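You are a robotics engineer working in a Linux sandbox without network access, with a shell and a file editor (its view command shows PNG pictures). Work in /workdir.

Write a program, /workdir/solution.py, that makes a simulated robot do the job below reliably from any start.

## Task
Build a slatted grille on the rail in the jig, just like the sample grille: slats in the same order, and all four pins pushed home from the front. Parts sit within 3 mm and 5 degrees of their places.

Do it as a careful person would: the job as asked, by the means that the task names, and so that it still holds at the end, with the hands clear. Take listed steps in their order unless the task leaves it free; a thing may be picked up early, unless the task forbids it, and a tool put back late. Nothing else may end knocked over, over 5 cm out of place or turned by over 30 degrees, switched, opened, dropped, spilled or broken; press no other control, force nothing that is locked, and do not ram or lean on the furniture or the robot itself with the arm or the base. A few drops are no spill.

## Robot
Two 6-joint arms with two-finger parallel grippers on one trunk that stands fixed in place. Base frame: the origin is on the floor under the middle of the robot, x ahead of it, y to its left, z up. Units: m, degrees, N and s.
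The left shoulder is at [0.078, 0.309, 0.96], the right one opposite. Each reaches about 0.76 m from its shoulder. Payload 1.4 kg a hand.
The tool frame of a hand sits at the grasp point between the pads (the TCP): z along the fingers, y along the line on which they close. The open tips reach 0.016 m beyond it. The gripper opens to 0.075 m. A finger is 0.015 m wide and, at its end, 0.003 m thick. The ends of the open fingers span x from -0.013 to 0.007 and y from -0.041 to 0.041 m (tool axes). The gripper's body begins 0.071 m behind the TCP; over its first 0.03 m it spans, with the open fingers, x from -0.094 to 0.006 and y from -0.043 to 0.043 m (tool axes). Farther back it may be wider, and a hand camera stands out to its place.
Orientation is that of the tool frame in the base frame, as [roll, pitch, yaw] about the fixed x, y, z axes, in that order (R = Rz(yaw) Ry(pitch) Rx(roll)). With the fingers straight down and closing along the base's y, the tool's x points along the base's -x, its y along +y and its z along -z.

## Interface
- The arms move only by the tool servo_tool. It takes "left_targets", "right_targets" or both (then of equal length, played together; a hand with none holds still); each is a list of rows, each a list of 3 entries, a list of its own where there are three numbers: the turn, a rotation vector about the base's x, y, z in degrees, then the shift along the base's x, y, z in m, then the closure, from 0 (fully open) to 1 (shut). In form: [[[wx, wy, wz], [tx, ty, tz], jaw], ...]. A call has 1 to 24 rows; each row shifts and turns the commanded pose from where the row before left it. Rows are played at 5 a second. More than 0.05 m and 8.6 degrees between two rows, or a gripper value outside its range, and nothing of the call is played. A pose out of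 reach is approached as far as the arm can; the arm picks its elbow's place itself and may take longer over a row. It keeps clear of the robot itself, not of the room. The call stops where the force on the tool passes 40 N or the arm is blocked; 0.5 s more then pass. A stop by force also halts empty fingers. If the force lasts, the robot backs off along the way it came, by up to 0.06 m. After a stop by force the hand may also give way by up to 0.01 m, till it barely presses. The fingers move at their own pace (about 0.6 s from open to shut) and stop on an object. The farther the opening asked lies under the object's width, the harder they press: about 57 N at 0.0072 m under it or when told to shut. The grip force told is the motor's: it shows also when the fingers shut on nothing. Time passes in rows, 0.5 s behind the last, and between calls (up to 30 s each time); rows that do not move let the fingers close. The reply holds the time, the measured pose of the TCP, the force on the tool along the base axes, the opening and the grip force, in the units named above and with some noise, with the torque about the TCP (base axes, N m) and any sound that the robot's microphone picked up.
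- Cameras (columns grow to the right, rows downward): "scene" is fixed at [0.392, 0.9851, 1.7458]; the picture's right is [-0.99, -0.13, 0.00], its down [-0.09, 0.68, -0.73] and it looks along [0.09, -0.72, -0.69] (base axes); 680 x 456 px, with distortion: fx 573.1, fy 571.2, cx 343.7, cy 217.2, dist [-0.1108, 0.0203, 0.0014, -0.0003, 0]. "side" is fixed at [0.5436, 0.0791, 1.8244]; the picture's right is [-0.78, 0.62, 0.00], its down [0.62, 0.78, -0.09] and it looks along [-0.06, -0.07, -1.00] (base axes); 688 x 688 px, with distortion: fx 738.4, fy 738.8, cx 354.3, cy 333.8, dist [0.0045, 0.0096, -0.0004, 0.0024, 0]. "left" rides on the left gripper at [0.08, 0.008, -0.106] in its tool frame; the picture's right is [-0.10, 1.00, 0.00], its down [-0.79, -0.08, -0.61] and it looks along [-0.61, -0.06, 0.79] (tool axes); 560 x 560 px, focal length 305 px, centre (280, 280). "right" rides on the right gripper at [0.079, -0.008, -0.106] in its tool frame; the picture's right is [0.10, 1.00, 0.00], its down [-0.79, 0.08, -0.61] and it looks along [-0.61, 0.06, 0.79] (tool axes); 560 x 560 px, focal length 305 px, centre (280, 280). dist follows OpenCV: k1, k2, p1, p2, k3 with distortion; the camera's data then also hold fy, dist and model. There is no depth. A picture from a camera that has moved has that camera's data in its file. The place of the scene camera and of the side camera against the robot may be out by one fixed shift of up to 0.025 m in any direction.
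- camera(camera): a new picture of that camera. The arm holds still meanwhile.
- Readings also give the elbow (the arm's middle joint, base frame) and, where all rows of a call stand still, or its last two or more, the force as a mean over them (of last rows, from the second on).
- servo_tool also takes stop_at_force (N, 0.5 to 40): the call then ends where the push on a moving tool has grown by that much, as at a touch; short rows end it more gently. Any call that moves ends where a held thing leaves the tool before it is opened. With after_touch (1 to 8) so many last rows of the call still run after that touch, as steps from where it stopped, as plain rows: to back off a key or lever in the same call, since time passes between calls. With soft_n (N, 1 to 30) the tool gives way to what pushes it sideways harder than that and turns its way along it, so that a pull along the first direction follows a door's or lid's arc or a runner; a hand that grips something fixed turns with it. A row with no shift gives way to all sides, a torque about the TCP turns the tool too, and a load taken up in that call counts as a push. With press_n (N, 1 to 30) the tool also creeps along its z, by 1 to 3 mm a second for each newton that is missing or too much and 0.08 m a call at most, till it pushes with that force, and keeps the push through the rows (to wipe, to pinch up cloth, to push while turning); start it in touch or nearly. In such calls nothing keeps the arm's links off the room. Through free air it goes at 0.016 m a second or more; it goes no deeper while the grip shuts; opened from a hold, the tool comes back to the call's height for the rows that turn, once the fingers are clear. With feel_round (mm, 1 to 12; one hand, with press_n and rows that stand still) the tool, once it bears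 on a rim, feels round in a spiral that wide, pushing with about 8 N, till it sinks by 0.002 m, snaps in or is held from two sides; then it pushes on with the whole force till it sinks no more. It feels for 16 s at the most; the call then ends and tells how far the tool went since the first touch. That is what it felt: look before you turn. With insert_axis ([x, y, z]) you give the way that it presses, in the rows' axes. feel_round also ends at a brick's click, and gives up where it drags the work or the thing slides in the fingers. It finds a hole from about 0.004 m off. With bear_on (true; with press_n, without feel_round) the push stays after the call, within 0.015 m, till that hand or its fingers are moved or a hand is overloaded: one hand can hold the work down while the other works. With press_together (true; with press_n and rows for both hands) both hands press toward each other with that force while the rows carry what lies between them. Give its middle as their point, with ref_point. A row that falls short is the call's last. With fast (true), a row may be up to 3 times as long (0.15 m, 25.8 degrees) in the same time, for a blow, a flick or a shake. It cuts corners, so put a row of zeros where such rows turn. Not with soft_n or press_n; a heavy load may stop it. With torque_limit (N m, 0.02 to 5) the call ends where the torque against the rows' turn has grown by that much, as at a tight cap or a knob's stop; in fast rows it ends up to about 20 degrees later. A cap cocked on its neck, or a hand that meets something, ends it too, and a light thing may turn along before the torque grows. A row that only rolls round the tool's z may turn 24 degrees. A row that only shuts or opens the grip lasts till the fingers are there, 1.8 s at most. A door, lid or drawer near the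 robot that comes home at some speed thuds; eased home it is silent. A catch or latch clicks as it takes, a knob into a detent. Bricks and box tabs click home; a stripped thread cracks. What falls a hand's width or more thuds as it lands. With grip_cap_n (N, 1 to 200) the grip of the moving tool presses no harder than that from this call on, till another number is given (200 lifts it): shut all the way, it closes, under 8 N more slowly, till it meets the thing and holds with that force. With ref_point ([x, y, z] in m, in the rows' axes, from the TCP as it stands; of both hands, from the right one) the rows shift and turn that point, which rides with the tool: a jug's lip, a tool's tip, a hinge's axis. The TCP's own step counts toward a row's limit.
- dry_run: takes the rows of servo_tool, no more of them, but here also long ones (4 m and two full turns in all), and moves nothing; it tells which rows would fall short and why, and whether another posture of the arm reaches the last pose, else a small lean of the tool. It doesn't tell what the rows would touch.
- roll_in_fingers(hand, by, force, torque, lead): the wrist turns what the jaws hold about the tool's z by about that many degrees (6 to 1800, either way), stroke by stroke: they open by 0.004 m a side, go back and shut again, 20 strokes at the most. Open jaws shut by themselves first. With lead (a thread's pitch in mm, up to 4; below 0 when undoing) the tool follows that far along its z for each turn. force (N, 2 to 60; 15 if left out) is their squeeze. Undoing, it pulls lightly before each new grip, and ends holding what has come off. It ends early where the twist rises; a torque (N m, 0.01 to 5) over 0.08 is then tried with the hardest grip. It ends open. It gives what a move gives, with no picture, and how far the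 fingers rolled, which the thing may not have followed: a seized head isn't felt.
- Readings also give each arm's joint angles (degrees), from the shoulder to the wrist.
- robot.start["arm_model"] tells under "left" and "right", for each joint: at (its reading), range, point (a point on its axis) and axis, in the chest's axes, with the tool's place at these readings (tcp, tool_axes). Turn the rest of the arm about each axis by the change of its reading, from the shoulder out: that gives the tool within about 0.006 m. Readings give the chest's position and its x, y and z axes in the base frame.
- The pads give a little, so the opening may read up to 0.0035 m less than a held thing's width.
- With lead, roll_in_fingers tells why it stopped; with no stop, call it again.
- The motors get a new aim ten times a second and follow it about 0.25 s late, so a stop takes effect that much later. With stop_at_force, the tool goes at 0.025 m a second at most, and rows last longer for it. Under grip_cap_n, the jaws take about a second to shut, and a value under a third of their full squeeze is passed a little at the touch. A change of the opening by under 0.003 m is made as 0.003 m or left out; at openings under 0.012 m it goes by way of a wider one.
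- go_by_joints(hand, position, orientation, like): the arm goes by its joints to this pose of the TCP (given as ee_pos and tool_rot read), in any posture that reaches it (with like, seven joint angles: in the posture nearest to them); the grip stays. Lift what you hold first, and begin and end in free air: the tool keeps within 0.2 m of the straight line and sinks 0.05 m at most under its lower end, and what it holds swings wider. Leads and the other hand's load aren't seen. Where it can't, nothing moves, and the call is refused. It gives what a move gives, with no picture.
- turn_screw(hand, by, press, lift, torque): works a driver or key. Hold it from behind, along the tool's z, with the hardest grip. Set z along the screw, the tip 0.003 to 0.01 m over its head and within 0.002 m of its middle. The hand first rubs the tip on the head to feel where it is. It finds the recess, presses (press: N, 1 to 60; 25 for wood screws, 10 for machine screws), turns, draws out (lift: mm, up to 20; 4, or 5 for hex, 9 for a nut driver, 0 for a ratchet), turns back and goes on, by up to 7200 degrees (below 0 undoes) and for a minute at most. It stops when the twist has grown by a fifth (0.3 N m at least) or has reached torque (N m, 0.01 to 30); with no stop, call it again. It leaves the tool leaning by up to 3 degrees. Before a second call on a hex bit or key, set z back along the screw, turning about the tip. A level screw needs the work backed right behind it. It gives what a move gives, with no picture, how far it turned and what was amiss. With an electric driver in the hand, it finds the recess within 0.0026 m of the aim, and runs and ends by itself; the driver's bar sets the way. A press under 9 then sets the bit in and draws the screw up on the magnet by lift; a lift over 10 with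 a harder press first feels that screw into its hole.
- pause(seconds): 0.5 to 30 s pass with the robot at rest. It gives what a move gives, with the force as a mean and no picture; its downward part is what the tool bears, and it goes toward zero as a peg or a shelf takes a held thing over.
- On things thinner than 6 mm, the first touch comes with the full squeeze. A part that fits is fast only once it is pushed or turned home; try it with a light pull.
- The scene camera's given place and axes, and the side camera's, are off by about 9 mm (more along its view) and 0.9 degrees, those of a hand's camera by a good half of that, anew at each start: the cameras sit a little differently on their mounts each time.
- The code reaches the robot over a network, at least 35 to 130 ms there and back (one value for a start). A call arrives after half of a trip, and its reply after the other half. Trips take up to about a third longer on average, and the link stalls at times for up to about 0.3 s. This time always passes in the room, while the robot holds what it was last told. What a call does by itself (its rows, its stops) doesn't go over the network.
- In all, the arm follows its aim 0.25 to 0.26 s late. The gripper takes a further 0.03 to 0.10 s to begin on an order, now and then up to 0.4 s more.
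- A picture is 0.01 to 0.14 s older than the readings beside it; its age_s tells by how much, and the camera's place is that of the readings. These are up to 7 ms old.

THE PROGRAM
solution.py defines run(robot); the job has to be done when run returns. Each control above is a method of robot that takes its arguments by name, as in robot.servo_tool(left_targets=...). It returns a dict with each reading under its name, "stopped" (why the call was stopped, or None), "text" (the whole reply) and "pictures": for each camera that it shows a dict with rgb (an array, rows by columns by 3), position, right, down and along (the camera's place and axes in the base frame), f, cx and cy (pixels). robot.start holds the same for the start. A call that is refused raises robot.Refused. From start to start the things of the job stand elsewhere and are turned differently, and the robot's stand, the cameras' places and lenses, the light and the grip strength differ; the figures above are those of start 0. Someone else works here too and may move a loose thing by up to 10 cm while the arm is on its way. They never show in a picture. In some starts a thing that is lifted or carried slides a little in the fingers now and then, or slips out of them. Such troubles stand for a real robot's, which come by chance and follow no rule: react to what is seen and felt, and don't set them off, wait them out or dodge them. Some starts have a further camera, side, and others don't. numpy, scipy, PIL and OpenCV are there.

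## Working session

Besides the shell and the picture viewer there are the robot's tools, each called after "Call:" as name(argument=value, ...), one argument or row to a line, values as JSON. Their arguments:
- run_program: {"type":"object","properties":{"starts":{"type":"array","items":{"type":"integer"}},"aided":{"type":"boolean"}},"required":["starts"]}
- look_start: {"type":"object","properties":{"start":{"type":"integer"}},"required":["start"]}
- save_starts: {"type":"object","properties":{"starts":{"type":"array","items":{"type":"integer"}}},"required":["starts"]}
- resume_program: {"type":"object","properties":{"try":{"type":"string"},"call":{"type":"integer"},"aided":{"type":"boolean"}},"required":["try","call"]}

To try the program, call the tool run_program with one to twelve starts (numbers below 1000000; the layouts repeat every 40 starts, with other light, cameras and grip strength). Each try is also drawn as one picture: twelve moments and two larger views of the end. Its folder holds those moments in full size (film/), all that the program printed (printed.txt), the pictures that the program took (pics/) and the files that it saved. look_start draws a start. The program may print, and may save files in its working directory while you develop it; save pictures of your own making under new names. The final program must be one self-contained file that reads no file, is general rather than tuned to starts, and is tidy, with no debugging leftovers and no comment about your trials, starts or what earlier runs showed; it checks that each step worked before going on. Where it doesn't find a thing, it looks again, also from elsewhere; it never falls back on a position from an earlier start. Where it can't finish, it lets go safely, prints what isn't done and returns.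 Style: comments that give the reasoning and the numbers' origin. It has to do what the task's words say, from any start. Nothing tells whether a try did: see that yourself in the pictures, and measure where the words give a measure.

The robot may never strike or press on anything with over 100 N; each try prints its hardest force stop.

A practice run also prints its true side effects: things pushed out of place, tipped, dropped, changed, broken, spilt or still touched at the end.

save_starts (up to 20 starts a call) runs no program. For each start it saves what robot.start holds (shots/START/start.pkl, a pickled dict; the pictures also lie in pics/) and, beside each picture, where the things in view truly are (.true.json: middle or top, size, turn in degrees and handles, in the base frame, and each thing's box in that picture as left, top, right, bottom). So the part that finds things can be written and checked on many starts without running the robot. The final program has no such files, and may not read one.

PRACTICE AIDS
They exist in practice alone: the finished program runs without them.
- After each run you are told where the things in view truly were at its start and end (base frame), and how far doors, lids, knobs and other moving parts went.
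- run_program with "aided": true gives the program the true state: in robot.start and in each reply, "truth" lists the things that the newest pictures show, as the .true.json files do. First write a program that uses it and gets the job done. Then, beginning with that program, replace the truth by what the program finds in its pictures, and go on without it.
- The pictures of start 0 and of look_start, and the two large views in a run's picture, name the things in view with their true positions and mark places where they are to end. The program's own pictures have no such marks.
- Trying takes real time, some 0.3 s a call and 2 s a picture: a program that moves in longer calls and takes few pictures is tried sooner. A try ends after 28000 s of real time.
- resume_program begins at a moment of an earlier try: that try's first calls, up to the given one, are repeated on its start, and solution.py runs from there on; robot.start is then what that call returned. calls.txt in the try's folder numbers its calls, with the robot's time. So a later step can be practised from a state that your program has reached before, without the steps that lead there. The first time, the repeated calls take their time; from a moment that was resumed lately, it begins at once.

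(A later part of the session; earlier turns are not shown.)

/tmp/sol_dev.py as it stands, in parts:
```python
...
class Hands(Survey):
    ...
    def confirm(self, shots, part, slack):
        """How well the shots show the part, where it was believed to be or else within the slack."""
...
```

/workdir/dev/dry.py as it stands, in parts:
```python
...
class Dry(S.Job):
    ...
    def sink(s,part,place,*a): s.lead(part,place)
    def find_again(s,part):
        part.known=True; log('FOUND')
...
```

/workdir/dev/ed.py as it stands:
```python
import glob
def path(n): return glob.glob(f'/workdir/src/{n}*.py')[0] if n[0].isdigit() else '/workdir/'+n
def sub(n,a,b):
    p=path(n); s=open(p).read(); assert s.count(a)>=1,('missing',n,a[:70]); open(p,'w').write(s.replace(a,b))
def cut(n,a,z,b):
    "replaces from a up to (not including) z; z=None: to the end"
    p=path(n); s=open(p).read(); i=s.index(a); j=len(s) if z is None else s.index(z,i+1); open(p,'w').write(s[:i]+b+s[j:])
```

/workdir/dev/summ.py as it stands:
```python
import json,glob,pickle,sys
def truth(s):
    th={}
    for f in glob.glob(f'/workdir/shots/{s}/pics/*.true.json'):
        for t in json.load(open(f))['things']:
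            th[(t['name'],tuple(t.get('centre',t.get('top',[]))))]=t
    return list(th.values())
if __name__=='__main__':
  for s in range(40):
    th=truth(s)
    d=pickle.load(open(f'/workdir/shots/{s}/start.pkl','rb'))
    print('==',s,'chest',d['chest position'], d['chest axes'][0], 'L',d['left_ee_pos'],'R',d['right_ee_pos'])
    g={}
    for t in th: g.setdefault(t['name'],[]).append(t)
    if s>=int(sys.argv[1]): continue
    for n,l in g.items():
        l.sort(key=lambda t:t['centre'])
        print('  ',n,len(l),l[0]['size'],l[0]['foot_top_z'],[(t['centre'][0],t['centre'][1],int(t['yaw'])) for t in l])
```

```bash
cd /workdir && cat src/80_grasp.py
```

```text
# ----------------------------------------------------------------------------
# Grasps
# ----------------------------------------------------------------------------

class Grasp:
    """A hold on a part, in the part's frame. The hand comes along the way, tilted about the line
    on which it closes, until its leading corner is at the depth past the part's origin."""

    def __init__(self, kind, way, closing, depth, along, tilt):
        turn = np.transpose([np.cross(closing, way), closing, way]) @ rot(Y * tilt * DEG)
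        pad = turn @ (0, 0, 9 * MM)
        sideways = Y * along * MM - pad + way * (pad @ way)
        self.tool = pose(sideways + way * (depth - (TIP @ turn.T @ way).max()), turn)
        self.way, self.span = way, 2 * abs(kind.half @ closing)
        self.cost = (tilt / 40) ** 2 + abs(along) / 80


def bar_grasps(kind, ways, closings, alongs, tilts):
    """The tips go 4 mm past a slat's far face, and 18 mm onto anything deeper."""
    return [Grasp(kind, way, closing, min(abs(kind.half @ way) + 4 * MM, 18 * MM - abs(kind.half @ way)), *rest)
            for way, closing, *rest in itertools.product(ways, closings, alongs, tilts)]


@functools.cache
def fitting_grasps(kind):
    """Grasps from the grille's front, where the hand has room all the way down between the stiles."""
    if kind is PIN:
        return [Grasp(kind, -Z, Y, -1.5 * MM, 0, tilt) for tilt in range(-75, 76, 5)]
    alongs = range(-30, 31, 10) if kind is STILE else (-12, 0, 12)
    return bar_grasps(kind, [X], [Z, -Z], alongs, range(-45, 46, 15))


@functools.cache
def passing_grasps(kind):
    """Grasps that leave a bar's middle free for the other hand."""
    alongs, tilts = (-80, -62, -45, 45, 62, 80), range(-50, 51, 10)
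    alongs = [along for along in alongs if abs(along) * MM < kind.half[1] - 0.015]
    return bar_grasps(kind, [X], [Z, -Z], alongs, tilts) + bar_grasps(kind, [Z, -Z], [X], alongs, tilts)


@functools.cache
def meeting_places():
    """Poses of a part before the jig; about one in a hundred suits a given pair of grasps."""
    random, count = np.random.default_rng(0), 80000
    return poses(random.uniform((-0.26, -0.16, 0.05), (-0.06, 0.16, 0.3), (count, 3)),
                 Rotation.random(count, random).as_rotvec())


class Hands(Survey):
    """Picks parts up and passes them from hand to hand."""

    HOVER = 30 * MM   # from where a hand goes straight in, and to where it comes straight out
    SPARE = 16 * MM   # how much wider than a part the fingers open

    def strain(self, arm, q):
        """A cost for postures that reach across the robot or come near the joints' ends;
        infinite beyond the room kept there."""
        room = arm.room(q)
        cost = (2 * self.ROOM / np.maximum(room, self.ROOM)) ** 2 + (q[..., 0] / (60 * DEG)) ** 4
        return np.where(room > self.ROOM, cost, np.inf)

    def fittings(self, part, stations, arms, grasps=None):
        """Ways to hold a part so that it can be led through the stations: (cost, arm, grasp,
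        the stations turned to suit)."""
        grasps = grasps or fitting_grasps(part.kind)
        turned_stations = np.array(stations)[None] @ part.kind.same[:, None]
        found = []
        for arm in arms:
            space = self.space(arm, alone=True, without=[part])
            for grasp in grasps:
                postures = arm.solve(self.jig.place() @ turned_stations @ grasp.tool)
                costs = grasp.cost + self.strain(arm, postures).max(1)
                for i in cheapest(costs):
                    if all(arm.clearance(space, q, 2 * MM, grasp.span + 4 * MM) > MM
                           and space.clearance(arm.shapes(q, 0)[2:-1], 6 * MM) >= 6 * MM for q in postures[i]):
                        found.append((costs[i], arm, grasp, turned_stations[i]))
                        break
        return sorted(found, key=lambda entry: entry[0])

    def picks(self, part, arm, grasps, skews=((0, 0, 0),), most=1):
        """Ways to pick a part up: (cost, arm, grasp, the tool's pose on the part, the opening).
        A skewed hand (degrees about the part's axes) turns the part to its pads as it shuts."""
        T, space = part.place(), self.space(arm, alone=True, without=[part])
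        below = part.parent if part.parent in self.racks + [self.block] else None
        floor = at(below.place(), below.shape.corners)[:, 2].max() if below else at(T, part.shape.corners)[:, 2].min()
        options = [(grasp, same, skew) for grasp in grasps for same in part.kind.same
                   if (T @ same)[2, :3] @ (grasp.tool[:3, 2] if part.kind is PIN else grasp.way) < -0.6
                   for skew in skews]
        if not options:
            return []
        holds = np.array([same @ grasp.tool for grasp, same, _ in options])
        turns = np.array([skew for _, _, skew in options]) * DEG
        pivots = holds[:, :3, 3] * Y
        tools = T @ poses(pivots, turns) @ poses(-pivots, np.zeros(3)) @ holds
        spans = np.array([grasp.span for grasp, _, _ in options])
        openings = np.minimum(spans + self.SPARE + 0.04 * np.linalg.norm(turns, axis=1), FULL_OPENING)
        lowest = carried(tools, TIP)[..., 2].min(1) - np.abs(tools[:, 2, 1]) * (openings / 2 + 2 * MM)
        tools[:, 2, 3] += np.maximum(0, floor + (MM if below else 0) - lowest)
        postures = arm.solve(np.stack([tools, shifted(tools, Z * self.HOVER)], 1))
        costs = [grasp.cost for grasp, _, _ in options] + self.strain(arm, postures).max(1) \
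            + 14 * np.linalg.norm(turns, axis=1)
        free = (i for i in cheapest(costs)[:300]
                if space.clearance(arm.shapes(postures[i, 0], openings[i])[:2], MM, bench=0) > -0.5 * MM
                and space.clearance(arm.shapes(postures[i, 0], 0)[2:-1], 0.008) >= 0.008
                and arm.clearance(space, postures[i, 1], 0.008, openings[i]) >= 0.008)
        return [(costs[i], arm, options[i][0], inv(T) @ tools[i], openings[i]) for i in itertools.islice(free, most)]

    def meeting(self, part, giver, held, grasp, then):
        """Where the giver, holding the part with its tool at held, can offer it to the other
        hand's grasp: low over the clear bench before the jig, and near the posture that the taker
        goes to then. Gives a cost and the part's pose, or None."""
        taker, opening = self.other(giver), grasp.span + self.SPARE
        hands = Space(hand_shapes(held, 2 * abs(part.kind.half @ held[:3, 1]) + self.SPARE))
        if hands.clearance(hand_shapes(grasp.tool, opening), 0.012, bench=-1) < 0.012:
            return None
        x, y, z = meeting_places()[:, :3, 3].T
        costs = 50 * np.maximum(0, -0.14 - x) + 12 * np.abs(y) + 15 * z
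        places, postures = self.jig.place() @ meeting_places(), []
        for arm, tool, away, near in ((giver, held, held[:3, 2], giver.q), (taker, grasp.tool, grasp.way, then)):
            likely = arm.room(arm.angles(places @ tool)) > self.ROOM
            places, costs, postures = places[likely], costs[likely], [q[likely] for q in postures]
            postures.append(arm.solve(places[:, None] @ np.array([tool, shifted(tool, -away * self.HOVER)])))
            costs += self.strain(arm, postures[-1]).max(1) + stride(postures[-1][:, 0], near)
        space = self.space(giver, alone=True, without=[part])
        for i in cheapest(costs)[:150]:
            if space.clearance([(part.shape, places[i])], 0.02) >= 0.02 and all(
                    arm.clearance(space, q, 0.02, opening) >= 0.02
                    for arm, own in zip((giver, taker), postures) for q in own[i]):
                mine, yours = ([arm.shapes(q, opening) for q in own[i]] for arm, own in zip((giver, taker), postures))
                if all(Space(a).clearance(b, gap) >= gap for a, b, gap in (
                        (mine[0], yours[1], 0.012), (mine[1], yours[0], 0.012),
                        (mine[0], yours[0][4:], 0.03), (mine[0][4:], yours[0], 0.03))):
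                    return costs[i], places[i]
        return None

    def handings(self, part, giver, held, takes):
        """Ways to pass a part on into one of the takes, each a (cost, grasp, posture to go on to)."""
        for (cost, grasp, then), same in itertools.product(takes, part.kind.same):
            found = self.meeting(part, giver, inv(same) @ held, grasp, then)
            if found:
                yield cost + found[0], same, grasp, found[1]

    # --- acting

    def clasp(self, arm, part):
        """Shuts the hand on a part, which turns flat to the pads. Tells whether it is there."""
        self.grip(arm, 0)
        T = inv(arm.place()) @ part.place()
        face = unit(T[1, :3] * (1, 1, 0)) if part.kind is PIN else max((X, -X, Z, -Z), key=lambda v: T[1, :3] @ v)
        if abs(arm.width + MM - 2 * norm(part.kind.half * face)) > 3.2 * MM:
            return False
        nearest = at(T, at(inv(T), TIP.mean(0)) * (Z if part.kind is PIN else Y))
        turn = rotvec(Rotation.align_vectors([Y], [T[:3, :3] @ face])[0].as_matrix())
        T = shifted(turned(T, turn, nearest), -Y * nearest)
        arm.held = part.put(arm.place() @ T, doubt((1.5, 0.3, 1.5), (1.5, 1.5, 1), inv(T)), arm)
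        return True

    def confirm(self, shots, part, slack):
        """How well the shots show the part, where it was believed to be or else within the slack."""
        def agreement():
            seen = np.array([shot.seen[part] for shot in shots])
            return seen @ [shot.agreement[part] for shot in shots] / (seen.sum() + 0.5)

        if agreement() < 0.75:
            T, scan = part.place(), Scan([self.freeze(shot, without=[part]) for shot in shots])
            twists = self.random.multivariate_normal(np.zeros(6), slack, 2000)
            tries = T @ poses(twists[:, :3], twists[:, 3:])
            starts = [T, *tries[np.argsort(-scan.outlined(part.shape, tries, 3 * MM))[:5]]]
            T, best, _ = max((polish(shots, part.kind, T, slack / 4) for T in starts), key=lambda fit: fit[1])
            log("  confirm", part.kind.name, round(agreement(), 2), round(best, 2), mmdeg(twist_between(part.place(), T)))  #DBG
            if best > max(0.55, agreement() + 0.15):
                part.put(T, slack / 25, part.parent)
                for shot in shots:
                    self.learn(shot)
        return agreement()

    def check_hold(self, arm, *watchers):
        """Measures afresh how the part sits in the fingers, where it may have slid or turned."""
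        part = arm.held
        pads = inv(part.state) @ pose(Z * 6 * MM)
        part.loosen(doubt((2, 0.2, 2), (0.5, 2, 0.5), pads))
        slack = doubt((6, 0.5, 6), (1, 8, 1), pads)
        if self.confirm([self.look(eye) for eye in (*watchers, arm)], part, slack) < 0.45:
            eye = self.view(at(part.place(), part.kind.rough.corners), 0.2, (-0.3, -arm.side, 0.7), 50, of=[part])
            if self.confirm([self.look(eye), self.look(arm)], part, 6 * slack) < 0.35:
                raise Trouble(f"the {part.kind.name} can't be made out in the fingers")

    def hover_over(self, part, arm, tool, opening):
        """Brings the hand over its pose on the part, and looks whether that still lies there."""
        arm.opening = opening
        self.make_way(arm, [arm.solve(part.place() @ tool)])
        self.travel(arm, arm.solve(shifted(part.place() @ tool, Z * self.HOVER)))
        slack = doubt((2, 2, 0.2), (0.5, 0.5, 1), level(part.place()))
        part.loosen(slack)
        if self.confirm([self.look(arm)], part, 4 * slack) < 0.5:
            self.lose(part)

    def pick(self, part, arm, tool, opening):
        self.hover_over(part, arm, tool, opening)
        self.reach(arm, part.place() @ tool)
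        caught = self.clasp(arm, part)
        if not caught:
            self.grip(arm, opening)
        self.glide(arm, shifted(arm.aim(), Z * self.HOVER), 5 * MM)
        if not caught:
            self.lose(part)
        self.check_hold(arm)

    def hand_over(self, part, grasp, place):
        giver = part.parent
        taker, opening = self.other(giver), grasp.span + self.SPARE
        before = shifted(grasp.tool, -grasp.way * self.HOVER)
        self.park(taker)
        self.travel(giver, giver.solve(place @ inv(part.state)))
        taker.opening = opening
        self.travel(taker, taker.solve(part.place() @ before))
        self.settle(taker, part.place() @ before)
        self.check_hold(giver, taker)
        self.reach(taker, part.place() @ grasp.tool)
        if not self.clasp(taker, part):
            self.grip(taker, opening)
            self.glide(taker, part.place() @ before)
            raise Trouble(f"the {taker.name} hand missed the {part.kind.name}")
        self.let_go(giver, self.SPARE)
        self.check_hold(taker)

    def let_go(self, arm, spare, way=None):
        """Opens the fingers by the spare width and draws the hand back."""
        arm.held = None
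        self.grip(arm, arm.width + spare)
        self.glide(arm, shifted(arm.aim(), -(arm.aim()[:3, 2] if way is None else way) * self.HOVER), 6 * MM)

    def fingertips(self, spot, way, count):
        """Many poses of a shut hand that points roughly along the way, with the leading corner of
        its tip at the spot. Gives them and their slants from the way."""
        tools = poses(spot, Rotation.random(count, self.random).as_rotvec())
        tools = tools[tools[:, :3, 2] @ way > 0.35]
        corner = np.clip(4 * tools[:, :3, 0] @ way, -1, 1)
        tools = tools @ poses(np.outer(corner, TIP[1] - TIP[0]) / 2 - TIP.mean(0), np.zeros(3))
        return tools, np.arccos(tools[:, :3, 2] @ way)

    @staticmethod
    def remoteness(arm, part, places):
        """How far off a bar's better end is for a grasp. Across the arm's way it needs a hand that
        points straight down, which reaches 0.11 m less far than one at 45 degrees."""
        ends = (carried(places, np.outer((1, -1), Y) * (part.kind.half[1] - 0.02)) - arm.root[:3, 3]) * (1, 1, 0)
        across = np.abs(np.cross(unit(ends), places[:, None, :3, 1])[..., 2])
        return (np.linalg.norm(ends, axis=2) + 0.11 * across).min(1)

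    def drags(self, part, arm):
        """Ways to put shut fingers beside a bar's end, or over its far edge, and to drag that end
        over the bench: (cost, arm, the tool's first and last pose, the bar's last pose)."""
        T, corners = part.place(), at(part.place(), part.shape.corners)
        tools, slant = self.fingertips(np.zeros(3), -Z, 400000)
        along, heading, length, raised, behind = self.random.uniform(
            (-1, -np.pi, 0.04, 0, 0.01), (1, np.pi, 0.12, 1, 0.03), (len(tools), 5)).T
        along = np.sign(along) * (part.kind.half[1] - 0.02) - 0.025 * along
        way, across = np.c_[np.cos(heading), np.sin(heading), 0 * heading], unit(np.cross(T[:3, 1], Z))
        ahead = np.outer(np.sign(way @ across), across)
        grab, half = at(T, np.outer(along, Y)), np.ptp(corners @ across) / 2
        tools[:, :3, 3] += (grab - ahead * (half + behind[:, None])) * (1, 1, 0) + Z * (corners[:, 2].min() + 5 * MM)
        likely = (np.abs(way @ across) > 0.75) & (arm.room(arm.angles(tools)) > 0)
        tools, slant, along, length, raised, way, ahead, grab = (
            a[likely] for a in (tools, slant, along, length, raised, way, ahead, grab))
        fingers = carried(tools, np.vstack([shape.solids[0].probes for shape in FINGERS.values()]))
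        over = np.einsum("hnj,hj->hn", fingers - grab[:, None], ahead) > -half
        lift = np.max(over * (corners[:, 2].max() - fingers[..., 2]), 1)
        tools[:, 2, 3] += lift
        # The hand gets steeper as it goes, and the bar turns about its centre of percussion.
        tips, pull = carried(tools, TIP).mean(1), way * length[:, None]
        lasts = poses(tips + pull, 0.5 * raised[:, None] * np.cross(tools[:, :3, 2], -Z)) \
            @ poses(-tips, np.zeros(3)) @ tools
        lever = np.outer(along + part.kind.half[1] ** 2 / 3 / along, T[:3, 1])
        places = poses(grab + pull, np.cross(unit(lever), unit(lever + pull))) @ poses(-grab, np.zeros(3)) @ T
        path = np.stack([tools, lasts, shifted(tools, Z * self.HOVER), shifted(lasts, Z * self.HOVER)], 1)
        postures = arm.solve(path)
        costs = self.remoteness(arm, part, places) / 0.015 + (lift / 0.01) ** 2 + slant + self.strain(arm, postures).max(1) / 2
        space = self.space(arm, alone=True, without=[part])
        for i in cheapest(costs)[:4000]:
            if space.clearance([(part.shape, place) for place in between(T, places[i], (1, 0.6))], 0.015, 0) >= 0.015 \
                    and all(space.clearance(arm.shapes(q, 0)[:2], 0.008, 0) >= 0.008
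                            and space.clearance(arm.shapes(q, 0)[2:-1], 0.01) >= 0.01
                            for q in (*postures[i], postures[i, :2].mean(0))):
                yield costs[i], arm, tools[i], lasts[i], places[i]

    def draw_near(self, part):
        """Swings a bar that can't be grasped as it lies. Dragged by an end, it slides round before
        it can tip over."""
        options = [] if part.parent or part.kind is PIN else [
            drag for arm in self.arms for drag in itertools.islice(self.drags(part, arm), 1)]
        if not options:
            raise Trouble(f"no way to pick up the {part.kind.name}")
        cost, arm, first, last, place = min(options, key=lambda option: option[0])
        log("DRAG", arm.name, first[:3, 2].round(2), first[:3, 3].round(3), last[:3, 3].round(3), place[:3, 3].round(3), place[:2, 1].round(2))  #DBG
        first, last, place = inv(part.place()) @ np.array([first, last, place])
        self.hover_over(part, arm, first, 0)
        first, last, place = part.place() @ np.array([first, last, place])
        self.settle(arm, shifted(first, 3 * MM * Z))
        self.glide(arm, shifted(first, -3 * MM * Z), 2 * MM)
        self.glide(arm, shifted(last, -3 * MM * Z), 4 * MM)
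        self.glide(arm, shifted(between(last, first, [0.06])[0], Z * self.HOVER))
        part.put(place, doubt(0, 0)).known = False
        self.find_again(part)

    def put_down(self, part):
        """Lays a held part on the clear bench before the jig."""
        arm, count = part.parent, 400
        spots = poses(self.random.uniform((-0.19, -0.1, 3 * MM), (-0.07, 0.1, 3 * MM), (count, 3)),
                      np.outer(self.random.uniform(-np.pi, np.pi, count), Z))
        sides = part.kind.same if part.kind is PIN else [spin(Y, 0), spin(Y, 180)]
        places = np.vstack([self.jig.place() @ spots @ rest @ side for rest in part.kind.rests for side in sides])
        tools = places @ inv(part.state)
        postures = arm.solve(np.stack([tools, shifted(tools, Z * self.HOVER)], 1))
        space = self.space(arm, alone=True)
        for i in cheapest(self.strain(arm, postures).max(1) + 3 * tools[:, 2, 2]):
            *shapes, _ = arm.shapes(postures[i, 0], arm.width + self.SPARE)
            if space.clearance(shapes[:2] + [(part.shape, places[i])], 0.02, bench=0) >= 0.02 \
                    and space.clearance(shapes[2:], 0.01) >= 0.01:
                self.travel(arm, postures[i, 1])
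                self.glide(arm, tools[i], 4 * MM)
                self.let_go(arm, self.SPARE, -Z)
                part.put(places[i], doubt(0, 0)).known = False  # it may topple as the fingers open
                return
        raise Trouble(f"no room to put down the {part.kind.name}")

    def best_pick(self, part, fittings):
        """A pick in a fitting grasp, or else in one from which the part can be passed on, or None."""
        options = [(cost + pick[0], *pick[1:]) for cost, arm, grasp, _ in fittings
                   for pick in self.picks(part, arm, [grasp])]
        if options or part.kind is PIN:
            return min(options, key=lambda pick: pick[0], default=None)
        # A rack's slot lets a slat rock, but not turn.
        skews = [(0, y, z) for y in range(-20, 21, 10) for z in range(-30, 31, 15)] if part.parent is None \
            else [(0, y, 0) for y in range(-14, 15, 7)]
        picks = [pick for arm in self.arms for pick in self.picks(part, arm, passing_grasps(part.kind), skews, 12)]
        return next((pick for pick in sorted(picks, key=lambda pick: pick[0])
                     if any(self.handings(part, pick[1], pick[2].tool, self.takes(fittings, pick[1])[:8]))), None)

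    def take_up(self, part, fittings):
        for _ in range(4):
            best = self.best_pick(part, fittings)
            if best:
                cost, arm, _, tool, opening = best
                log("PICK", part.kind.name, arm.name, round(cost, 1), mmdeg(twist_between(np.eye(4), tool)), (arm.solve(part.place() @ tool) / DEG).round())  #DBG
                return self.pick(part, arm, tool, opening)
            self.draw_near(part)
        raise Trouble(f"the {part.kind.name} stays out of reach")

    def well_held(self, part, stations):
        """Tells whether the hand can lead the part through the stations as it holds it now."""
        usual, same = min(itertools.product(fitting_grasps(part.kind), part.kind.same),
                          key=lambda pair: apart(inv(part.state @ pair[1]), pair[0].tool))
        actual = copy.copy(usual)
        actual.tool = inv(part.state @ same)
        if actual.tool[:3, 1] @ usual.tool[:3, 1] > 0.9 and norm((actual.tool - usual.tool)[:3, 3]) < 0.015:
            for _, _, _, turned_stations in self.fittings(part, stations, [part.parent], [actual]):
                part.rename(same @ inv(turned_stations[0]) @ stations[0])
                return True
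        return False

    def fetch(self, part, stations):
        """Gets the part into a hand that can lead it through the stations."""
        fittings = self.fittings(part, stations, self.arms)
        if part.parent not in self.arms:
            self.take_up(part, fittings)
        for _ in range(4):
            if self.well_held(part, stations):
                return
            self.pass_on(part, self.takes(fittings, part.parent))
        raise Trouble(f"no good hold on the {part.kind.name}")

    def takes(self, fittings, giver):
        return [(cost, grasp, arm.solve(self.jig.place() @ stations[0] @ grasp.tool))
                for cost, arm, grasp, stations in fittings if arm is not giver]

    def pass_on(self, part, takes):
        """Hands the part over into one of the takes, or else into a grasp to hand it back from."""
        giver = part.parent
        others = [(grasp.cost, grasp, Arm.EASY) for grasp in passing_grasps(part.kind) if grasp.cost < 1.2]
        for choice in (takes, others):
            options = list(itertools.islice(self.handings(part, giver, inv(part.state), choice), 8))
            if options:
                cost, same, grasp, place = min(options, key=lambda option: option[0])
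                part.rename(same)
                log("PASS", round(cost, 1), place[:3, 3].round(2), place[:3, 1].round(1), grasp.tool[:3, 2].round(1), round(grasp.tool[1, 3] / MM), (giver.solve(place @ inv(part.state)) / DEG).round(), (self.other(giver).solve(place @ grasp.tool) / DEG).round())  #DBG
                return self.hand_over(part, grasp, place)
        raise Trouble(f"no way to pass the {part.kind.name} to the other hand")


def cheapest(costs):
    """The numbers of the finite costs, from the least up."""
    return np.argsort(costs)[:np.isfinite(costs).sum()]
```

```bash
cd /workdir && cat src/85_build.py; cat dev/dbg.py build.py
```

```text
# ----------------------------------------------------------------------------
# Building the grille. Places are poses on the jig, and spots are points there in mm.
# ----------------------------------------------------------------------------

STILE_TOP = RAIL_TOP + 2 * SHOULDER
GROOVE_Y = 82  # the grooves' bottoms, flush with the tenons' inner faces


def moved(T, mm):
    return shifted(T, np.multiply(mm, MM))


def give(spot, way):
    """How far the loose frame yields at a spot: its tenons have 0.7 mm of play over their length."""
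    return max(0, spot[2] - RAIL_TOP) * 0.7 / TENON * way[0]


def stile_place(side):
    return moved(spin(X, 90 * side), (0, side * STILE_Y, RAIL_TOP + SHOULDER))


def slat_place(kind, left, right, beyond=-1):
    """A slat with its ends' lower corners at two heights, its left end that far beyond its groove."""
    T = moved(spin(X, np.arcsin((left - right) * MM / (2 * kind.half[1])) / DEG), Z * (left + right) / 2)
    T = T @ pose(Z * kind.half[2])
    return moved(T, Y * (GROOVE_Y + beyond - at(T, kind.shape.corners)[:, 1].max() / MM))


def rail_place(left=STILE_TOP, right=STILE_TOP):
    """The top rail with the mouths of its mortises at two heights."""
    T = moved(spin(X, np.arcsin((left - right) / (2 * JOINT_Y)) / DEG), Z * (left + right) / 2)
    return T @ pose(Z * RAIL.half[2])


def pin_place(side, height):
    return moved(spin(Y, -90), (-9, side * JOINT_Y, height))


class Builder(Hands):
    # A peck, row by row: the tip's depth in a hole (mm), and the share of the force behind it.
    PECK = np.array([-2, -5, -7, -7, -7, -6, -4.5, -3, -2, -1, 0, 1, 2, 2, 2, 2, 2, 2])
    PRESS = np.r_[np.zeros(12), 0.25, 0.5, 0.75, 1, 1, 1]

    def spot(self, mm):
        return at(self.jig.place(), np.multiply(mm, MM))

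    def tool_for(self, part, place):
        return self.jig.place() @ np.array(place) @ inv(part.state)

    def miss(self, part, place, spots):
        """How far (mm) those bits of the part that should be at the spots are from there."""
        T = inv(self.jig.place()) @ part.place() @ inv(place)
        return at(T, np.multiply(spots, MM)) / MM - spots

    def stand(self, rock=0.0):
        """What is built rocks on its feet (degrees) while it is touched, and else stands straight."""
        built = [part for part in self.parts if part.built]
        if built:
            for part in built:
                part.put(self.jig.place() @ part.home, doubt(0.7, 0.3), self.jig)
            sway = np.ravel([adjoint(inv(part.home) @ pose(Z * RAIL_TOP * MM))[:, 4] for part in built]) * rock * DEG
            self.belief.loosen(np.ravel([part.index for part in built]), np.outer(sway, sway))

    def bring(self, part, stations, watched):
        """Fetches the part and carries it to the first station. The other hand's camera goes to
        watch some spots from its side, and both cameras measure where the part is."""
        self.stand()
        for _ in range(3):
            self.fetch(part, stations)
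            arm, other, hold = part.parent, self.other(part.parent), part.state
            postures = arm.solve(self.tool_for(part, stations))
            self.make_way(arm, postures)
            self.travel(arm, postures[0])
            self.view(self.spot(watched), 0.16, (-0.4, other.side, 0.7), 30, [other], [part], postures)
            self.check_hold(arm, other)
            if apart(hold, part.state) < 8 * MM:
                return
        raise Trouble(f"the {part.kind.name} keeps sliding in the fingers")

    def lead(self, part, place, step=4, shake=0.3):
        self.glide(part.parent, self.tool_for(part, place), step * MM, shake)

    def bear(self, part, places, spot, force, shares, shake=0.35):
        """Leads the part through places, or holds it at one, while it pushes at the spot with
        shares of the force."""
        arm = part.parent
        tools = np.broadcast_to(self.tool_for(part, places), (len(shares), 4, 4))
        self.slide(arm, tools, shake, np.outer(shares, arm.leaning(self.spot(spot), force)))

    def check_touch(self, part):
        self.stand(rock=1)
        self.check_hold(part.parent, self.other(part.parent))
        self.stand()

    def seek(self, part, touch, spot, force, axes, pivot=None):
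        """Works a tip of the part into its hole. At the place touch, the tip is in the hole's
        mouth, at the spot. The arm is good to 2 mm or so and a hole takes the tip from 1 mm off,
        so the tip pecks about along two axes till it sinks. A pivot is an end that is in already."""
        way, axes, offset = unit(force), np.array(axes), np.zeros(3)

        def displaced(mm):
            if pivot is None:
                return moved(touch, mm)
            turn = np.cross(np.subtract(spot, pivot), mm) / norm(np.subtract(spot, pivot)) ** 2
            return moved(turned(touch, turn, np.multiply(pivot, MM)), Y * mm)

        # Pushed from the front, the frame first gives way.
        depths = self.PECK - give(spot, way) * ramp(self.PECK, 0, -7)
        if pivot is None:
            self.settle(part.parent, self.tool_for(part, displaced(depths.min() * way)))
        for peck in range(24):
            # A sunflower's pattern: the golden angle, and equal areas out to 2 mm.
            aim = 0.6 * np.sqrt(peck % 12) * np.array([np.cos(2.4 * peck), np.sin(2.4 * peck)]) @ axes
            first = 0 if peck else 4
            self.bear(part, [displaced(aim + offset + way * mm) for mm in depths[first:]], spot, force,
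                      self.PRESS[first:])
            miss = self.miss(part, touch, spot)
            log("  PECK", peck, aim.round(1), offset.round(1), miss.round(1))  #DBG
            if miss @ way > 5 or peck % 4 == 3:
                self.bear(part, displaced(way * min(miss @ way - 1, 8)), spot, way, [0.6, 0.3, 0.3], 0)
                self.check_touch(part)
                miss = self.miss(part, touch, spot)
                log("  SEEN", miss.round(1))  #DBG
                if miss @ way > 2.5 and norm(np.cross(miss, way)) < 6:
                    return
            else:
                offset = np.clip(offset + 0.5 * axes @ (aim - miss) @ axes, -4, 4)
        raise Trouble(f"the {part.kind.name} didn't go in")

    def sink(self, part, place, spots, force, enough):
        """Leads a part that has found its way in on to a place, and works it there if it sticks."""
        way = unit(force)
        for effort in (1, 2, 4):
            self.lead(part, place, 7)
            self.bear(part, place, np.mean(spots, 0), effort * force, [0.4, 0.8, 1, 1, 1, 1, 0.5, 0, 0], 0.2 + 0.15 * effort)
            log("  SINK", effort, self.miss(part, place, spots).round(1).tolist())  #DBG
            if np.min(self.miss(part, place, spots) @ way) > -enough:
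                return
            self.check_touch(part)
        raise Trouble(f"the {part.kind.name} sticks")

    def leave(self, part, home, spare, spots, way):
        """Lets go of a part, draws the hand out to the front, and sees the part home."""
        self.let_go(part.parent, spare * MM, X)
        part.home = home
        self.see_home(part, spots, way, always=part.kind is PIN)

    def proud(self, part, spots, way):
        """Measures how far (mm) the spots of a part in the grille still have to go along the way."""
        slack = doubt(0.7 + 1.8 * np.abs(way), 3 if part.kind is PIN else 1, level(part.home))
        for toward in (None, (-1, 0.8, 0.5), (-1, -0.8, 0.5)):
            eyes = [self.view(self.spot(spots), 0.16, toward, 25, of=[part])] if toward else self.arms
            self.stand()
            part.put(self.jig.place() @ moved(part.home, -way), slack, self.jig)
            agreement = self.confirm([self.look(eye) for eye in eyes], part, 6 * slack)
            miss = self.miss(part, part.home, spots)
            log("  PROUD", part.kind.name, round(agreement, 2), miss.round(1).tolist())  #DBG
            if agreement > 0.5 and np.abs(np.cross(miss, way)).max() < 4:
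                return -miss @ way
        self.lose(part)

    def see_home(self, part, spots, way, always=False):
        """Pushes a part until it is seen to be home: lightly for the last millimetres, since the
        joints are loose, and harder only while it is beyond the 3 mm that the task allows."""
        for force, enough in ((3, -np.inf if always else 1.8), (5, 2), (10, 2.8), (20, 3), (None, 3)):
            proud = self.proud(part, spots, way)
            part.built = True
            if proud.max() < enough:
                log("SET", part.kind.name)  #DBG
                return
            if force:
                self.push(part, spots[proud.argmax()], force * way, max(0, proud.max()))
        raise Stuck(f"the {part.kind.name} won't go home")

    def push(self, part, spot, force, proud):
        """Pushes with shut fingertips on a part in the grille, which stands proud (mm) of the spot."""
        way = unit(force)
        tools, slant = self.fingertips(self.spot(spot - way * (proud + 6)), way, 20000)
        options = []
        for arm in self.arms:
            space = self.space(arm, alone=True)
            postures = arm.solve(np.stack([tools, shifted(tools, -way * self.HOVER / 2)], 1))
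            costs = (slant / (20 * DEG)) ** 2 + self.strain(arm, postures).max(1) + 4 * stride(postures[:, 1], arm.q)
            options += itertools.islice(
                ((costs[i], arm, tools[i]) for i in cheapest(costs)
                 if arm.clearance(space, postures[i, 0], 2 * MM, 0) >= 2 * MM
                 and all(space.clearance(arm.shapes(q, 0)[2:-1], 0.015) >= 0.015 for q in postures[i])), 1)
        if not options:
            raise Trouble(f"no way to push the {part.kind.name}")
        cost, arm, tool = min(options, key=lambda option: option[0])
        log("PUSH", arm.name, round(cost, 1), tool[:3, 2].round(2), (arm.solve(tool) / DEG).round())  #DBG
        before, home = shifted(tool, -way * self.HOVER / 2), moved(tool, way * (proud + 7 + give(spot, way)))
        arm.opening = 0
        self.make_way(arm, [arm.solve(tool)])
        self.travel(arm, arm.solve(before))
        self.look(arm)
        self.settle(arm, tool)
        self.glide(arm, home, 2 * MM, 0.3)
        self.slide(arm, [home] * 9, 0, np.outer([0.3, 0.6, 1, 1, 1, 1, 0.5, 0, 0], arm.leaning(self.spot(spot), force)))
        log("  PUSHED", ((arm.place() - home)[:3, 3] / MM).round(1))  #DBG
        self.glide(arm, tool, 2 * MM)  # slowly, so that the frame doesn't fall forward
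        self.glide(arm, before)

    # --- the parts

    def set_stile(self, part, side):
        home, mouth = stile_place(side), np.array([0, side * JOINT_Y, RAIL_TOP])
        touch = moved(home, Z * TENON)
        self.bring(part, [moved(touch, (0, -side * 18, 14)), touch, home], mouth + np.outer((0, 60, 120, 180), Z))
        self.seek(part, touch, mouth, -2.5 * Z, (X, Y))
        self.sink(part, home, [mouth], -4 * Z, 4)
        self.leave(part, home, 16, mouth + [Z * (2 * SHOULDER + TENON)], -Z)

    def set_slat(self, part, stack):
        """A slat is only 2 mm shorter than the gap between the tenons, so it goes in aslant:
        first its left end, along that tenon's face, and then its right."""
        place = functools.partial(slat_place, part.kind)
        top, low = STILE_TOP, max(STILE_TOP - 35, stack + 4)
        edge = np.array([(0, y, stack + 2 * part.kind.half[2] / MM) for y in (55, -55)])
        self.bring(part, [place(top + 40, top + 71, -4), place(low, top), place(stack + 7.5, stack + 7.5)],
                   [(0, y, top + z) for y in (-78, 78) for z in (0, 25)])
        self.lead(part, place(top + 12, top + 43, -4), 6)
        self.seek(part, place(top, top + 31, 2), (0, 78, top), -2 * Z, (X, 0 * Y))
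        self.lead(part, place(low, top + 25, 2))
        self.lead(part, place(low, top + 9, 2))
        self.seek(part, place(low, top, 0), (0, -79, top), -2 * Z, (X, Y), (0, 78, low))
        self.lead(part, place(low, low))
        # The lower finger is 3 mm thick; the slat drops by that when it is let go.
        self.sink(part, place(stack + 2, stack + 2), edge, -Z, 5)
        self.leave(part, place(stack, stack), 5, edge, -Z)

    def set_rail(self, part):
        tips = STILE_TOP + TENON
        left, right = (np.array([0, side * JOINT_Y, tips]) for side in (1, -1))
        back = np.array([(0, y, STILE_TOP + 2 * RAIL.half[2] / MM) for y in (80, -80)])
        self.bring(part, [rail_place(tips + 20, tips + 30), rail_place(STILE_TOP + 8, STILE_TOP + 8)],
                   [mouth + Z * mm for mouth in (left, right) for mm in (-15, 35)])
        self.seek(part, rail_place(tips, tips + 12), left, -2.5 * Z, (X, Y))
        self.seek(part, rail_place(tips - 8, tips), right, -2.5 * Z, (X, Y), left - 8 * Z)
        self.sink(part, rail_place(STILE_TOP + 3, STILE_TOP + 3), back, -2 * Z, 6)
        self.leave(part, rail_place(), 5, back, -Z)

    def set_pin(self, part, side, height):
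        """The fingers that hold a pin's head meet the rail before that does, so it is let go short
        of home and pushed the rest of the way."""
        home, mouth = pin_place(side, height), np.array([-9, side * JOINT_Y, height])
        self.bring(part, [moved(home, -40 * X), moved(home, -6 * X)], mouth - np.outer((0, 25, 45), X))
        self.seek(part, moved(home, (give(mouth, X) - 17) * X), mouth, 4 * X, (Y, Z))
        self.sink(part, moved(home, (give(mouth, X) - 3) * X), [mouth], 3 * X, 5)
        self.lead(part, moved(home, -3 * X), 2, 0)
        self.leave(part, home, 8, mouth - [9 * X], X)


# ----------------------------------------------------------------------------
# The job
# ----------------------------------------------------------------------------

class Job(Builder):
    TRIES = 6

    def persist(self, step, *details):
        """Does a step, and after a trouble does it again."""
        for attempt in range(self.TRIES):
            try:
                if attempt:
                    self.back_out(attempt % 2 == 0)
                return step(*details)
            except (Trouble, self.robot.Refused) as trouble:
                log("TROUBLE", trouble, traceback.format_exc().count("File"), [f.name for f in traceback.extract_tb(trouble.__traceback__)])  #DBG
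                checkpoint(self, "trouble")  #DBG
                if isinstance(trouble, Stuck) or attempt == self.TRIES - 1:
                    raise Trouble(trouble) from None

    def back_out(self, afresh):
        """Draws the hands straight away from the grille. Afresh, they put down what they hold."""
        grille = Space([(body.shape, body.place()) for body in self.bodies() if body.built or body is self.jig])
        for arm in self.arms:
            part = arm.held
            shapes = [(part.shape, part.place())] if part else arm.shapes(arm.q, arm.width)[:2]
            way = Z if part and part.kind is not PIN else -X
            far = next((far for far in np.arange(0, 0.25, 0.01) if grille.clearance(
                [(shape, shifted(T, way * far)) for shape, T in shapes], 0.012, bench=0) >= 0.012), 0)
            if far:
                self.glide(arm, shifted(arm.aim(), way * far), 5 * MM, 0.3)
            if part and afresh:
                self.put_down(part)

    def add(self, kind, count, step, *details):
        """Builds in a part of a kind, so that the grille has that count of parts."""
        if sum(part.built for part in self.parts) < count:
            for part in self.missing(kind):
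                self.find_again(part)
            stock = [part for part in self.parts if part.kind is kind and not part.built]
            # What is held comes first, then what lies about, then what is nearest the robot.
            step(min(stock, key=lambda part: (part.parent not in self.arms, part.parent in self.fixtures,
                                              part.place()[0, 3])), *details)
            checkpoint(self, "part")  #DBG

    def check_pin(self, pin):
        """Pushing one pin may have worked another one out."""
        head = at(pin.home, [9 * MM * Z]) / MM
        self.view(self.spot(head), 0.14, (-0.5, -np.sign(head[0, 1]), 0.5), 30, of=[pin])
        self.see_home(pin, head, X)

    def build(self):
        self.persist(self.find_fixtures)
        order = self.persist(self.read_sample)
        self.order = order  #DBG
        self.persist(self.find_parts)
        checkpoint(self, "survey")  #DBG
        self.assemble(order)

    def assemble(self, order):
        stacks = RAIL_TOP + np.cumsum([0] + [SLAT_WIDTH[material] for material in order])
        steps = [(STILE, self.set_stile, side) for side in (1, -1)]
        steps += [(SLATS[material], self.set_slat, stack) for material, stack in zip(order, stacks)]
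        steps += [(RAIL, self.set_rail)]
        # The upper pins go first, since they rock the frame.
        steps += [(PIN, self.set_pin, side, height)
                  for height in (STILE_TOP + HOLE_DEPTH, RAIL_TOP - HOLE_DEPTH) for side in (1, -1)]
        for count, (kind, *step) in enumerate(steps, 1):
            self.persist(self.add, kind, count, *step)
        for part in sorted(self.parts, key=lambda part: -part.home[2, 3]):
            if part.kind is PIN:
                self.persist(self.check_pin, part)

    def clear_away(self):
        self.back_out(afresh=True)
        for arm in self.arms:
            self.travel(arm, arm.parked)


def run(robot):
    job = Job(robot)
    try:
        job.build()
        print("The grille is built.")
    except Trouble as trouble:
        undone = [part.kind.name for part in job.parts if not part.built]
        print(f"Not finished: {trouble}. Not built in: {', '.join(undone) or 'nothing else'}.")
    try:
        job.persist(job.clear_away)
    except Trouble as trouble:
        print(f"The hands are not clear: {trouble}.")


# ---- development helpers
import pickle, time, os, traceback
np.set_printoptions(precision=4, suppress=True, linewidth=200)
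_LOG = [None]; CALLS = [0]; _T0 = time.time()
def log(*a):
    if _LOG[0] is None: _LOG[0] = open('out.txt', 'w')
    print(f'[{CALLS[0]}]', *a, file=_LOG[0], flush=True)
def mmdeg(t): return np.r_[t[:3] / MM, t[3:] / DEG].round(1)
def log_move(r, arm, n):
    T = arm.read_pose(r)
    log(' mv', arm.name[0], n, f"t={r['time_s']:.0f}", 'err', ((T - arm.command)[:3, 3] / MM).round(1), 'J', ((arm.q - arm.angles(arm.command)) / DEG * 100).round().astype(int),
        'F', r[arm.name + '_wrist_force'], 'w', round(arm.width / MM, 1), r[arm.name + '_grasp_force'], r['stopped'] or '', [l[:150] for l in r['text'].splitlines() if not l.startswith(('time_s', 'left_', 'right_', 'chest')) and 'joints allow' not in l] or '')
def draw(shot, name):
    E, off, _, tr = shot.debug; sc = 2
    im = cv2.resize(np.ascontiguousarray(np.asarray(shot.raw, np.uint8)[:, :, ::-1]), None, fx=sc, fy=sc, interpolation=cv2.INTER_CUBIC)
    for u, t in zip(E.pixel + off[:, None] * E.across, tr):
        cv2.circle(im, tuple(int(k) for k in np.clip(((u + .5) * sc - .5) * 16, -1e6, 1e6).round()), 14, (0, 255, 0) if t > .4 else (255, 0, 255), -1, cv2.LINE_AA, 4)
    cv2.imwrite(name, im[::-1, ::-1], [cv2.IMWRITE_JPEG_QUALITY, 80])
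def log_shot(c, shot, fit):
    nm = lambda t: ''.join(w[:2] for w in t.kind.name.split()) if hasattr(t, 'kind') else 'F'
    new = shot.place(); ch = fit.change; fit.undo(); old = shot.place(); fit.apply(ch); F = pose([0, 0, .15])
    log(' pic', shot.arm.name[0], 'cam', mmdeg(twist_between(old @ F, new @ F)), ' '.join(f'{nm(t)}:{shot.agreement[t]:.2f}' for t in shot.seen if shot.seen[t] > 3))
    draw(shot, f'o{CALLS[0]:04d}.jpg')
class Counted:
    def __init__(s, robot): s.robot = robot; s.start = robot.start; s.Refused = robot.Refused; s.rec = []
    def __getattr__(s, name):
        def call(**k):
            CALLS[0] += 1; r = getattr(s.robot, name)(**k)
            s.rec.append((CALLS[0], name, k, {a: ({n: {x: y for x, y in p.items() if x != 'rgb'} for n, p in b.items()} if a == 'pictures' else b) for a, b in r.items()}))
            if r.get('truth'): s.truth = r['truth']
            return r
        return call
def checkpoint(c, tag):
    "what resume() needs; the parents are kept as numbers"
    M = c.belief.members; num = lambda m: None if m is None else M.index(m)
    st = [{k: (num(v) if k in ('parent', 'held') else v) for k, v in vars(m).items() if k not in ('belief', 'kind', 'shape')} for m in M]
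    extra = {k: v for k, v in vars(c).items() if k in ('order', 'done')}
    pickle.dump((st, c.belief.cov, extra), open(f'cp{CALLS[0]}.pkl', 'wb')); log('CHECKPOINT', tag)
def resume(cls, robot, run, n):
    robot.start = pickle.load(open(f'/workdir/runs/{run}/rec.pkl', 'rb'))[0]; c = cls(robot)
    st, c.belief.cov, extra = pickle.load(open(f'/workdir/runs/{run}/cp{n}.pkl', 'rb')); M = c.belief.members
    for m, d in zip(M, st): vars(m).update({k: (None if v is None else M[v]) if k in ('parent', 'held') else v for k, v in d.items()})
    for a in c.arms: a.opening = float(a.opening)
    vars(c).update(extra); CALLS[0] = n
    for r in c.racks: r.shape = BARE_RACK
    c.fence_in(); return c
def dev(main):
    def run(robot):
        robot = Counted(robot)
        try: main(robot)
        except Exception: log(traceback.format_exc()); print(traceback.format_exc()[-120:])
        log('real', round(time.time() - _T0), 'cpu', round(time.process_time()))
        pickle.dump((robot.start, robot.rec), open('rec.pkl', 'wb'))
    return run
def check(c, truth):
    "compare with the true places (after removing the common shift)"
    D = []
    for t in truth:
        k = [b for b in c.bodies() if b.kind.name.split()[-1] == t['name'].split()[-1] and ('slat' not in t['name'] or b.kind.name == t['name'])]
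        D.append(min([b.place()[:3, 3] - t['centre'] for b in k] or [np.ones(3)], key=norm))
    D = np.array(D)[:, :2]; m = np.median(D, 0)
    return (m / MM).round(1), [(t['name'], (d / MM).round()) for t, d in zip(truth, D - m) if norm(d) > 6 * MM]
def pins(c): return [(t['centre'], t.get('tilt')) for t in getattr(c.robot, '__dict__', {}).get('truth', []) if 'pin' in t['name'] or 'top' in t['name']]
#!/usr/bin/env python3
# build.py            -> development build (logs, overlays)
# build.py final      -> tidy build
# build.py exp/x.py   -> development build with an experiment's run()
import glob,sys
src=''.join(open(f).read() for f in sorted(glob.glob('/workdir/src/*.py')))
arg=sys.argv[1] if len(sys.argv)>1 else None
if arg=='final': src=''.join(l for l in src.splitlines(True) if '#DBG' not in l)
else: src+=open('/workdir/dev/dbg.py').read()+(open(arg).read() if arg else '')+'\nrun = dev(run)\n'
open('/workdir/solution.py','w').write(src); compile(src,'solution.py','exec')
```

```bash
cd /workdir && cat > /tmp/e.py <<'E'
from ed import *
sub('dev/dry.py',"    def find_again(s,part):","    def confirm(s,*a): return 1.\n    def find_again(s,part):")
E
./py /tmp/e.py; (timeout 560 ./py dev/dry.py 0 1 2 3 > /tmp/d0.txt 2>&1 &) ; timeout 560 ./py dev/dry.py 5 16 17 4 > /tmp/d1.txt 2>&1; cat /tmp/d0.txt /tmp/d1.txt
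```

```text
0 [0.595 0.02 ] FAIL no way to pick up the pin 16 82 s 1198 pass 12 drag 0 ["no way to pick up the pin 7 ['persist', 'add', 'set_pin', 'bring', 'fetch', 'take_up', 'draw_near']", "no way to pick up the pin 7 ['persist', 'add', 'set_pin', 'bring', 'fetch', 'take_up', 'draw_near']", "no way to pick up the pin 7 ['persist', 'add', 'set_pin', 'bring', 'fetch', 'take_up', 'draw_near']"]
1 [ 0.545 -0.03 ] ok 18 240 s 1414 pass 16 drag 0 ["no free way for the right arm 8 ['persist', 'add', 'set_rail', 'bring', 'fetch', 'pass_on', 'hand_over', 'travel']", "no free way for the right arm 8 ['persist', 'add', 'set_rail', 'bring', 'fetch', 'pass_on', 'hand_over', 'travel']", "no free way for the right arm 4 ['persist', 'back_out', 'put_down', 'travel']"]
2 [ 0.445 -0.03 ] ok 18 172 s 1522 pass 12 drag 0 ["out of the right arm's reach 6 ['persist', 'add', 'set_slat', 'lead', 'glide', 'slide']", "out of the right arm's reach 6 ['persist', 'add', 'set_slat', 'lead', 'glide', 'slide']", "out of the right arm's reach 6 ['persist', 'add', 'set_slat', 'lead', 'glide', 'slide']"]
5 [0.595 0.02 ] FAIL no way to pick up the pin 16 79 s 1216 pass 12 drag 1 ["no way to pick up the pin 7 ['persist', 'add', 'set_pin', 'bring', 'fetch', 'take_up', 'draw_near']", "no way to pick up the pin 7 ['persist', 'add', 'set_pin', 'bring', 'fetch', 'take_up', 'draw_near']", "no way to pick up the pin 7 ['persist', 'add', 'set_pin', 'bring', 'fetch', 'take_up', 'draw_near']"]
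16 [ 0.595 -0.03 ] FAIL no free way for the left arm 16 177 s 1254 pass 13 drag 1 ["no free way for the left arm 5 ['persist', 'add', 'set_pin', 'bring', 'travel']", "no free way for the left arm 5 ['persist', 'add', 'set_pin', 'bring', 'travel']", "no room to put down the pin 3 ['persist', 'back_out', 'put_down']"]
17 [0.495 0.02 ] ok 18 107 s 1403 pass 13 drag 1 []
4 [0.445 0.02 ] ok 18 164 s 1337 pass 12 drag 0 []
```

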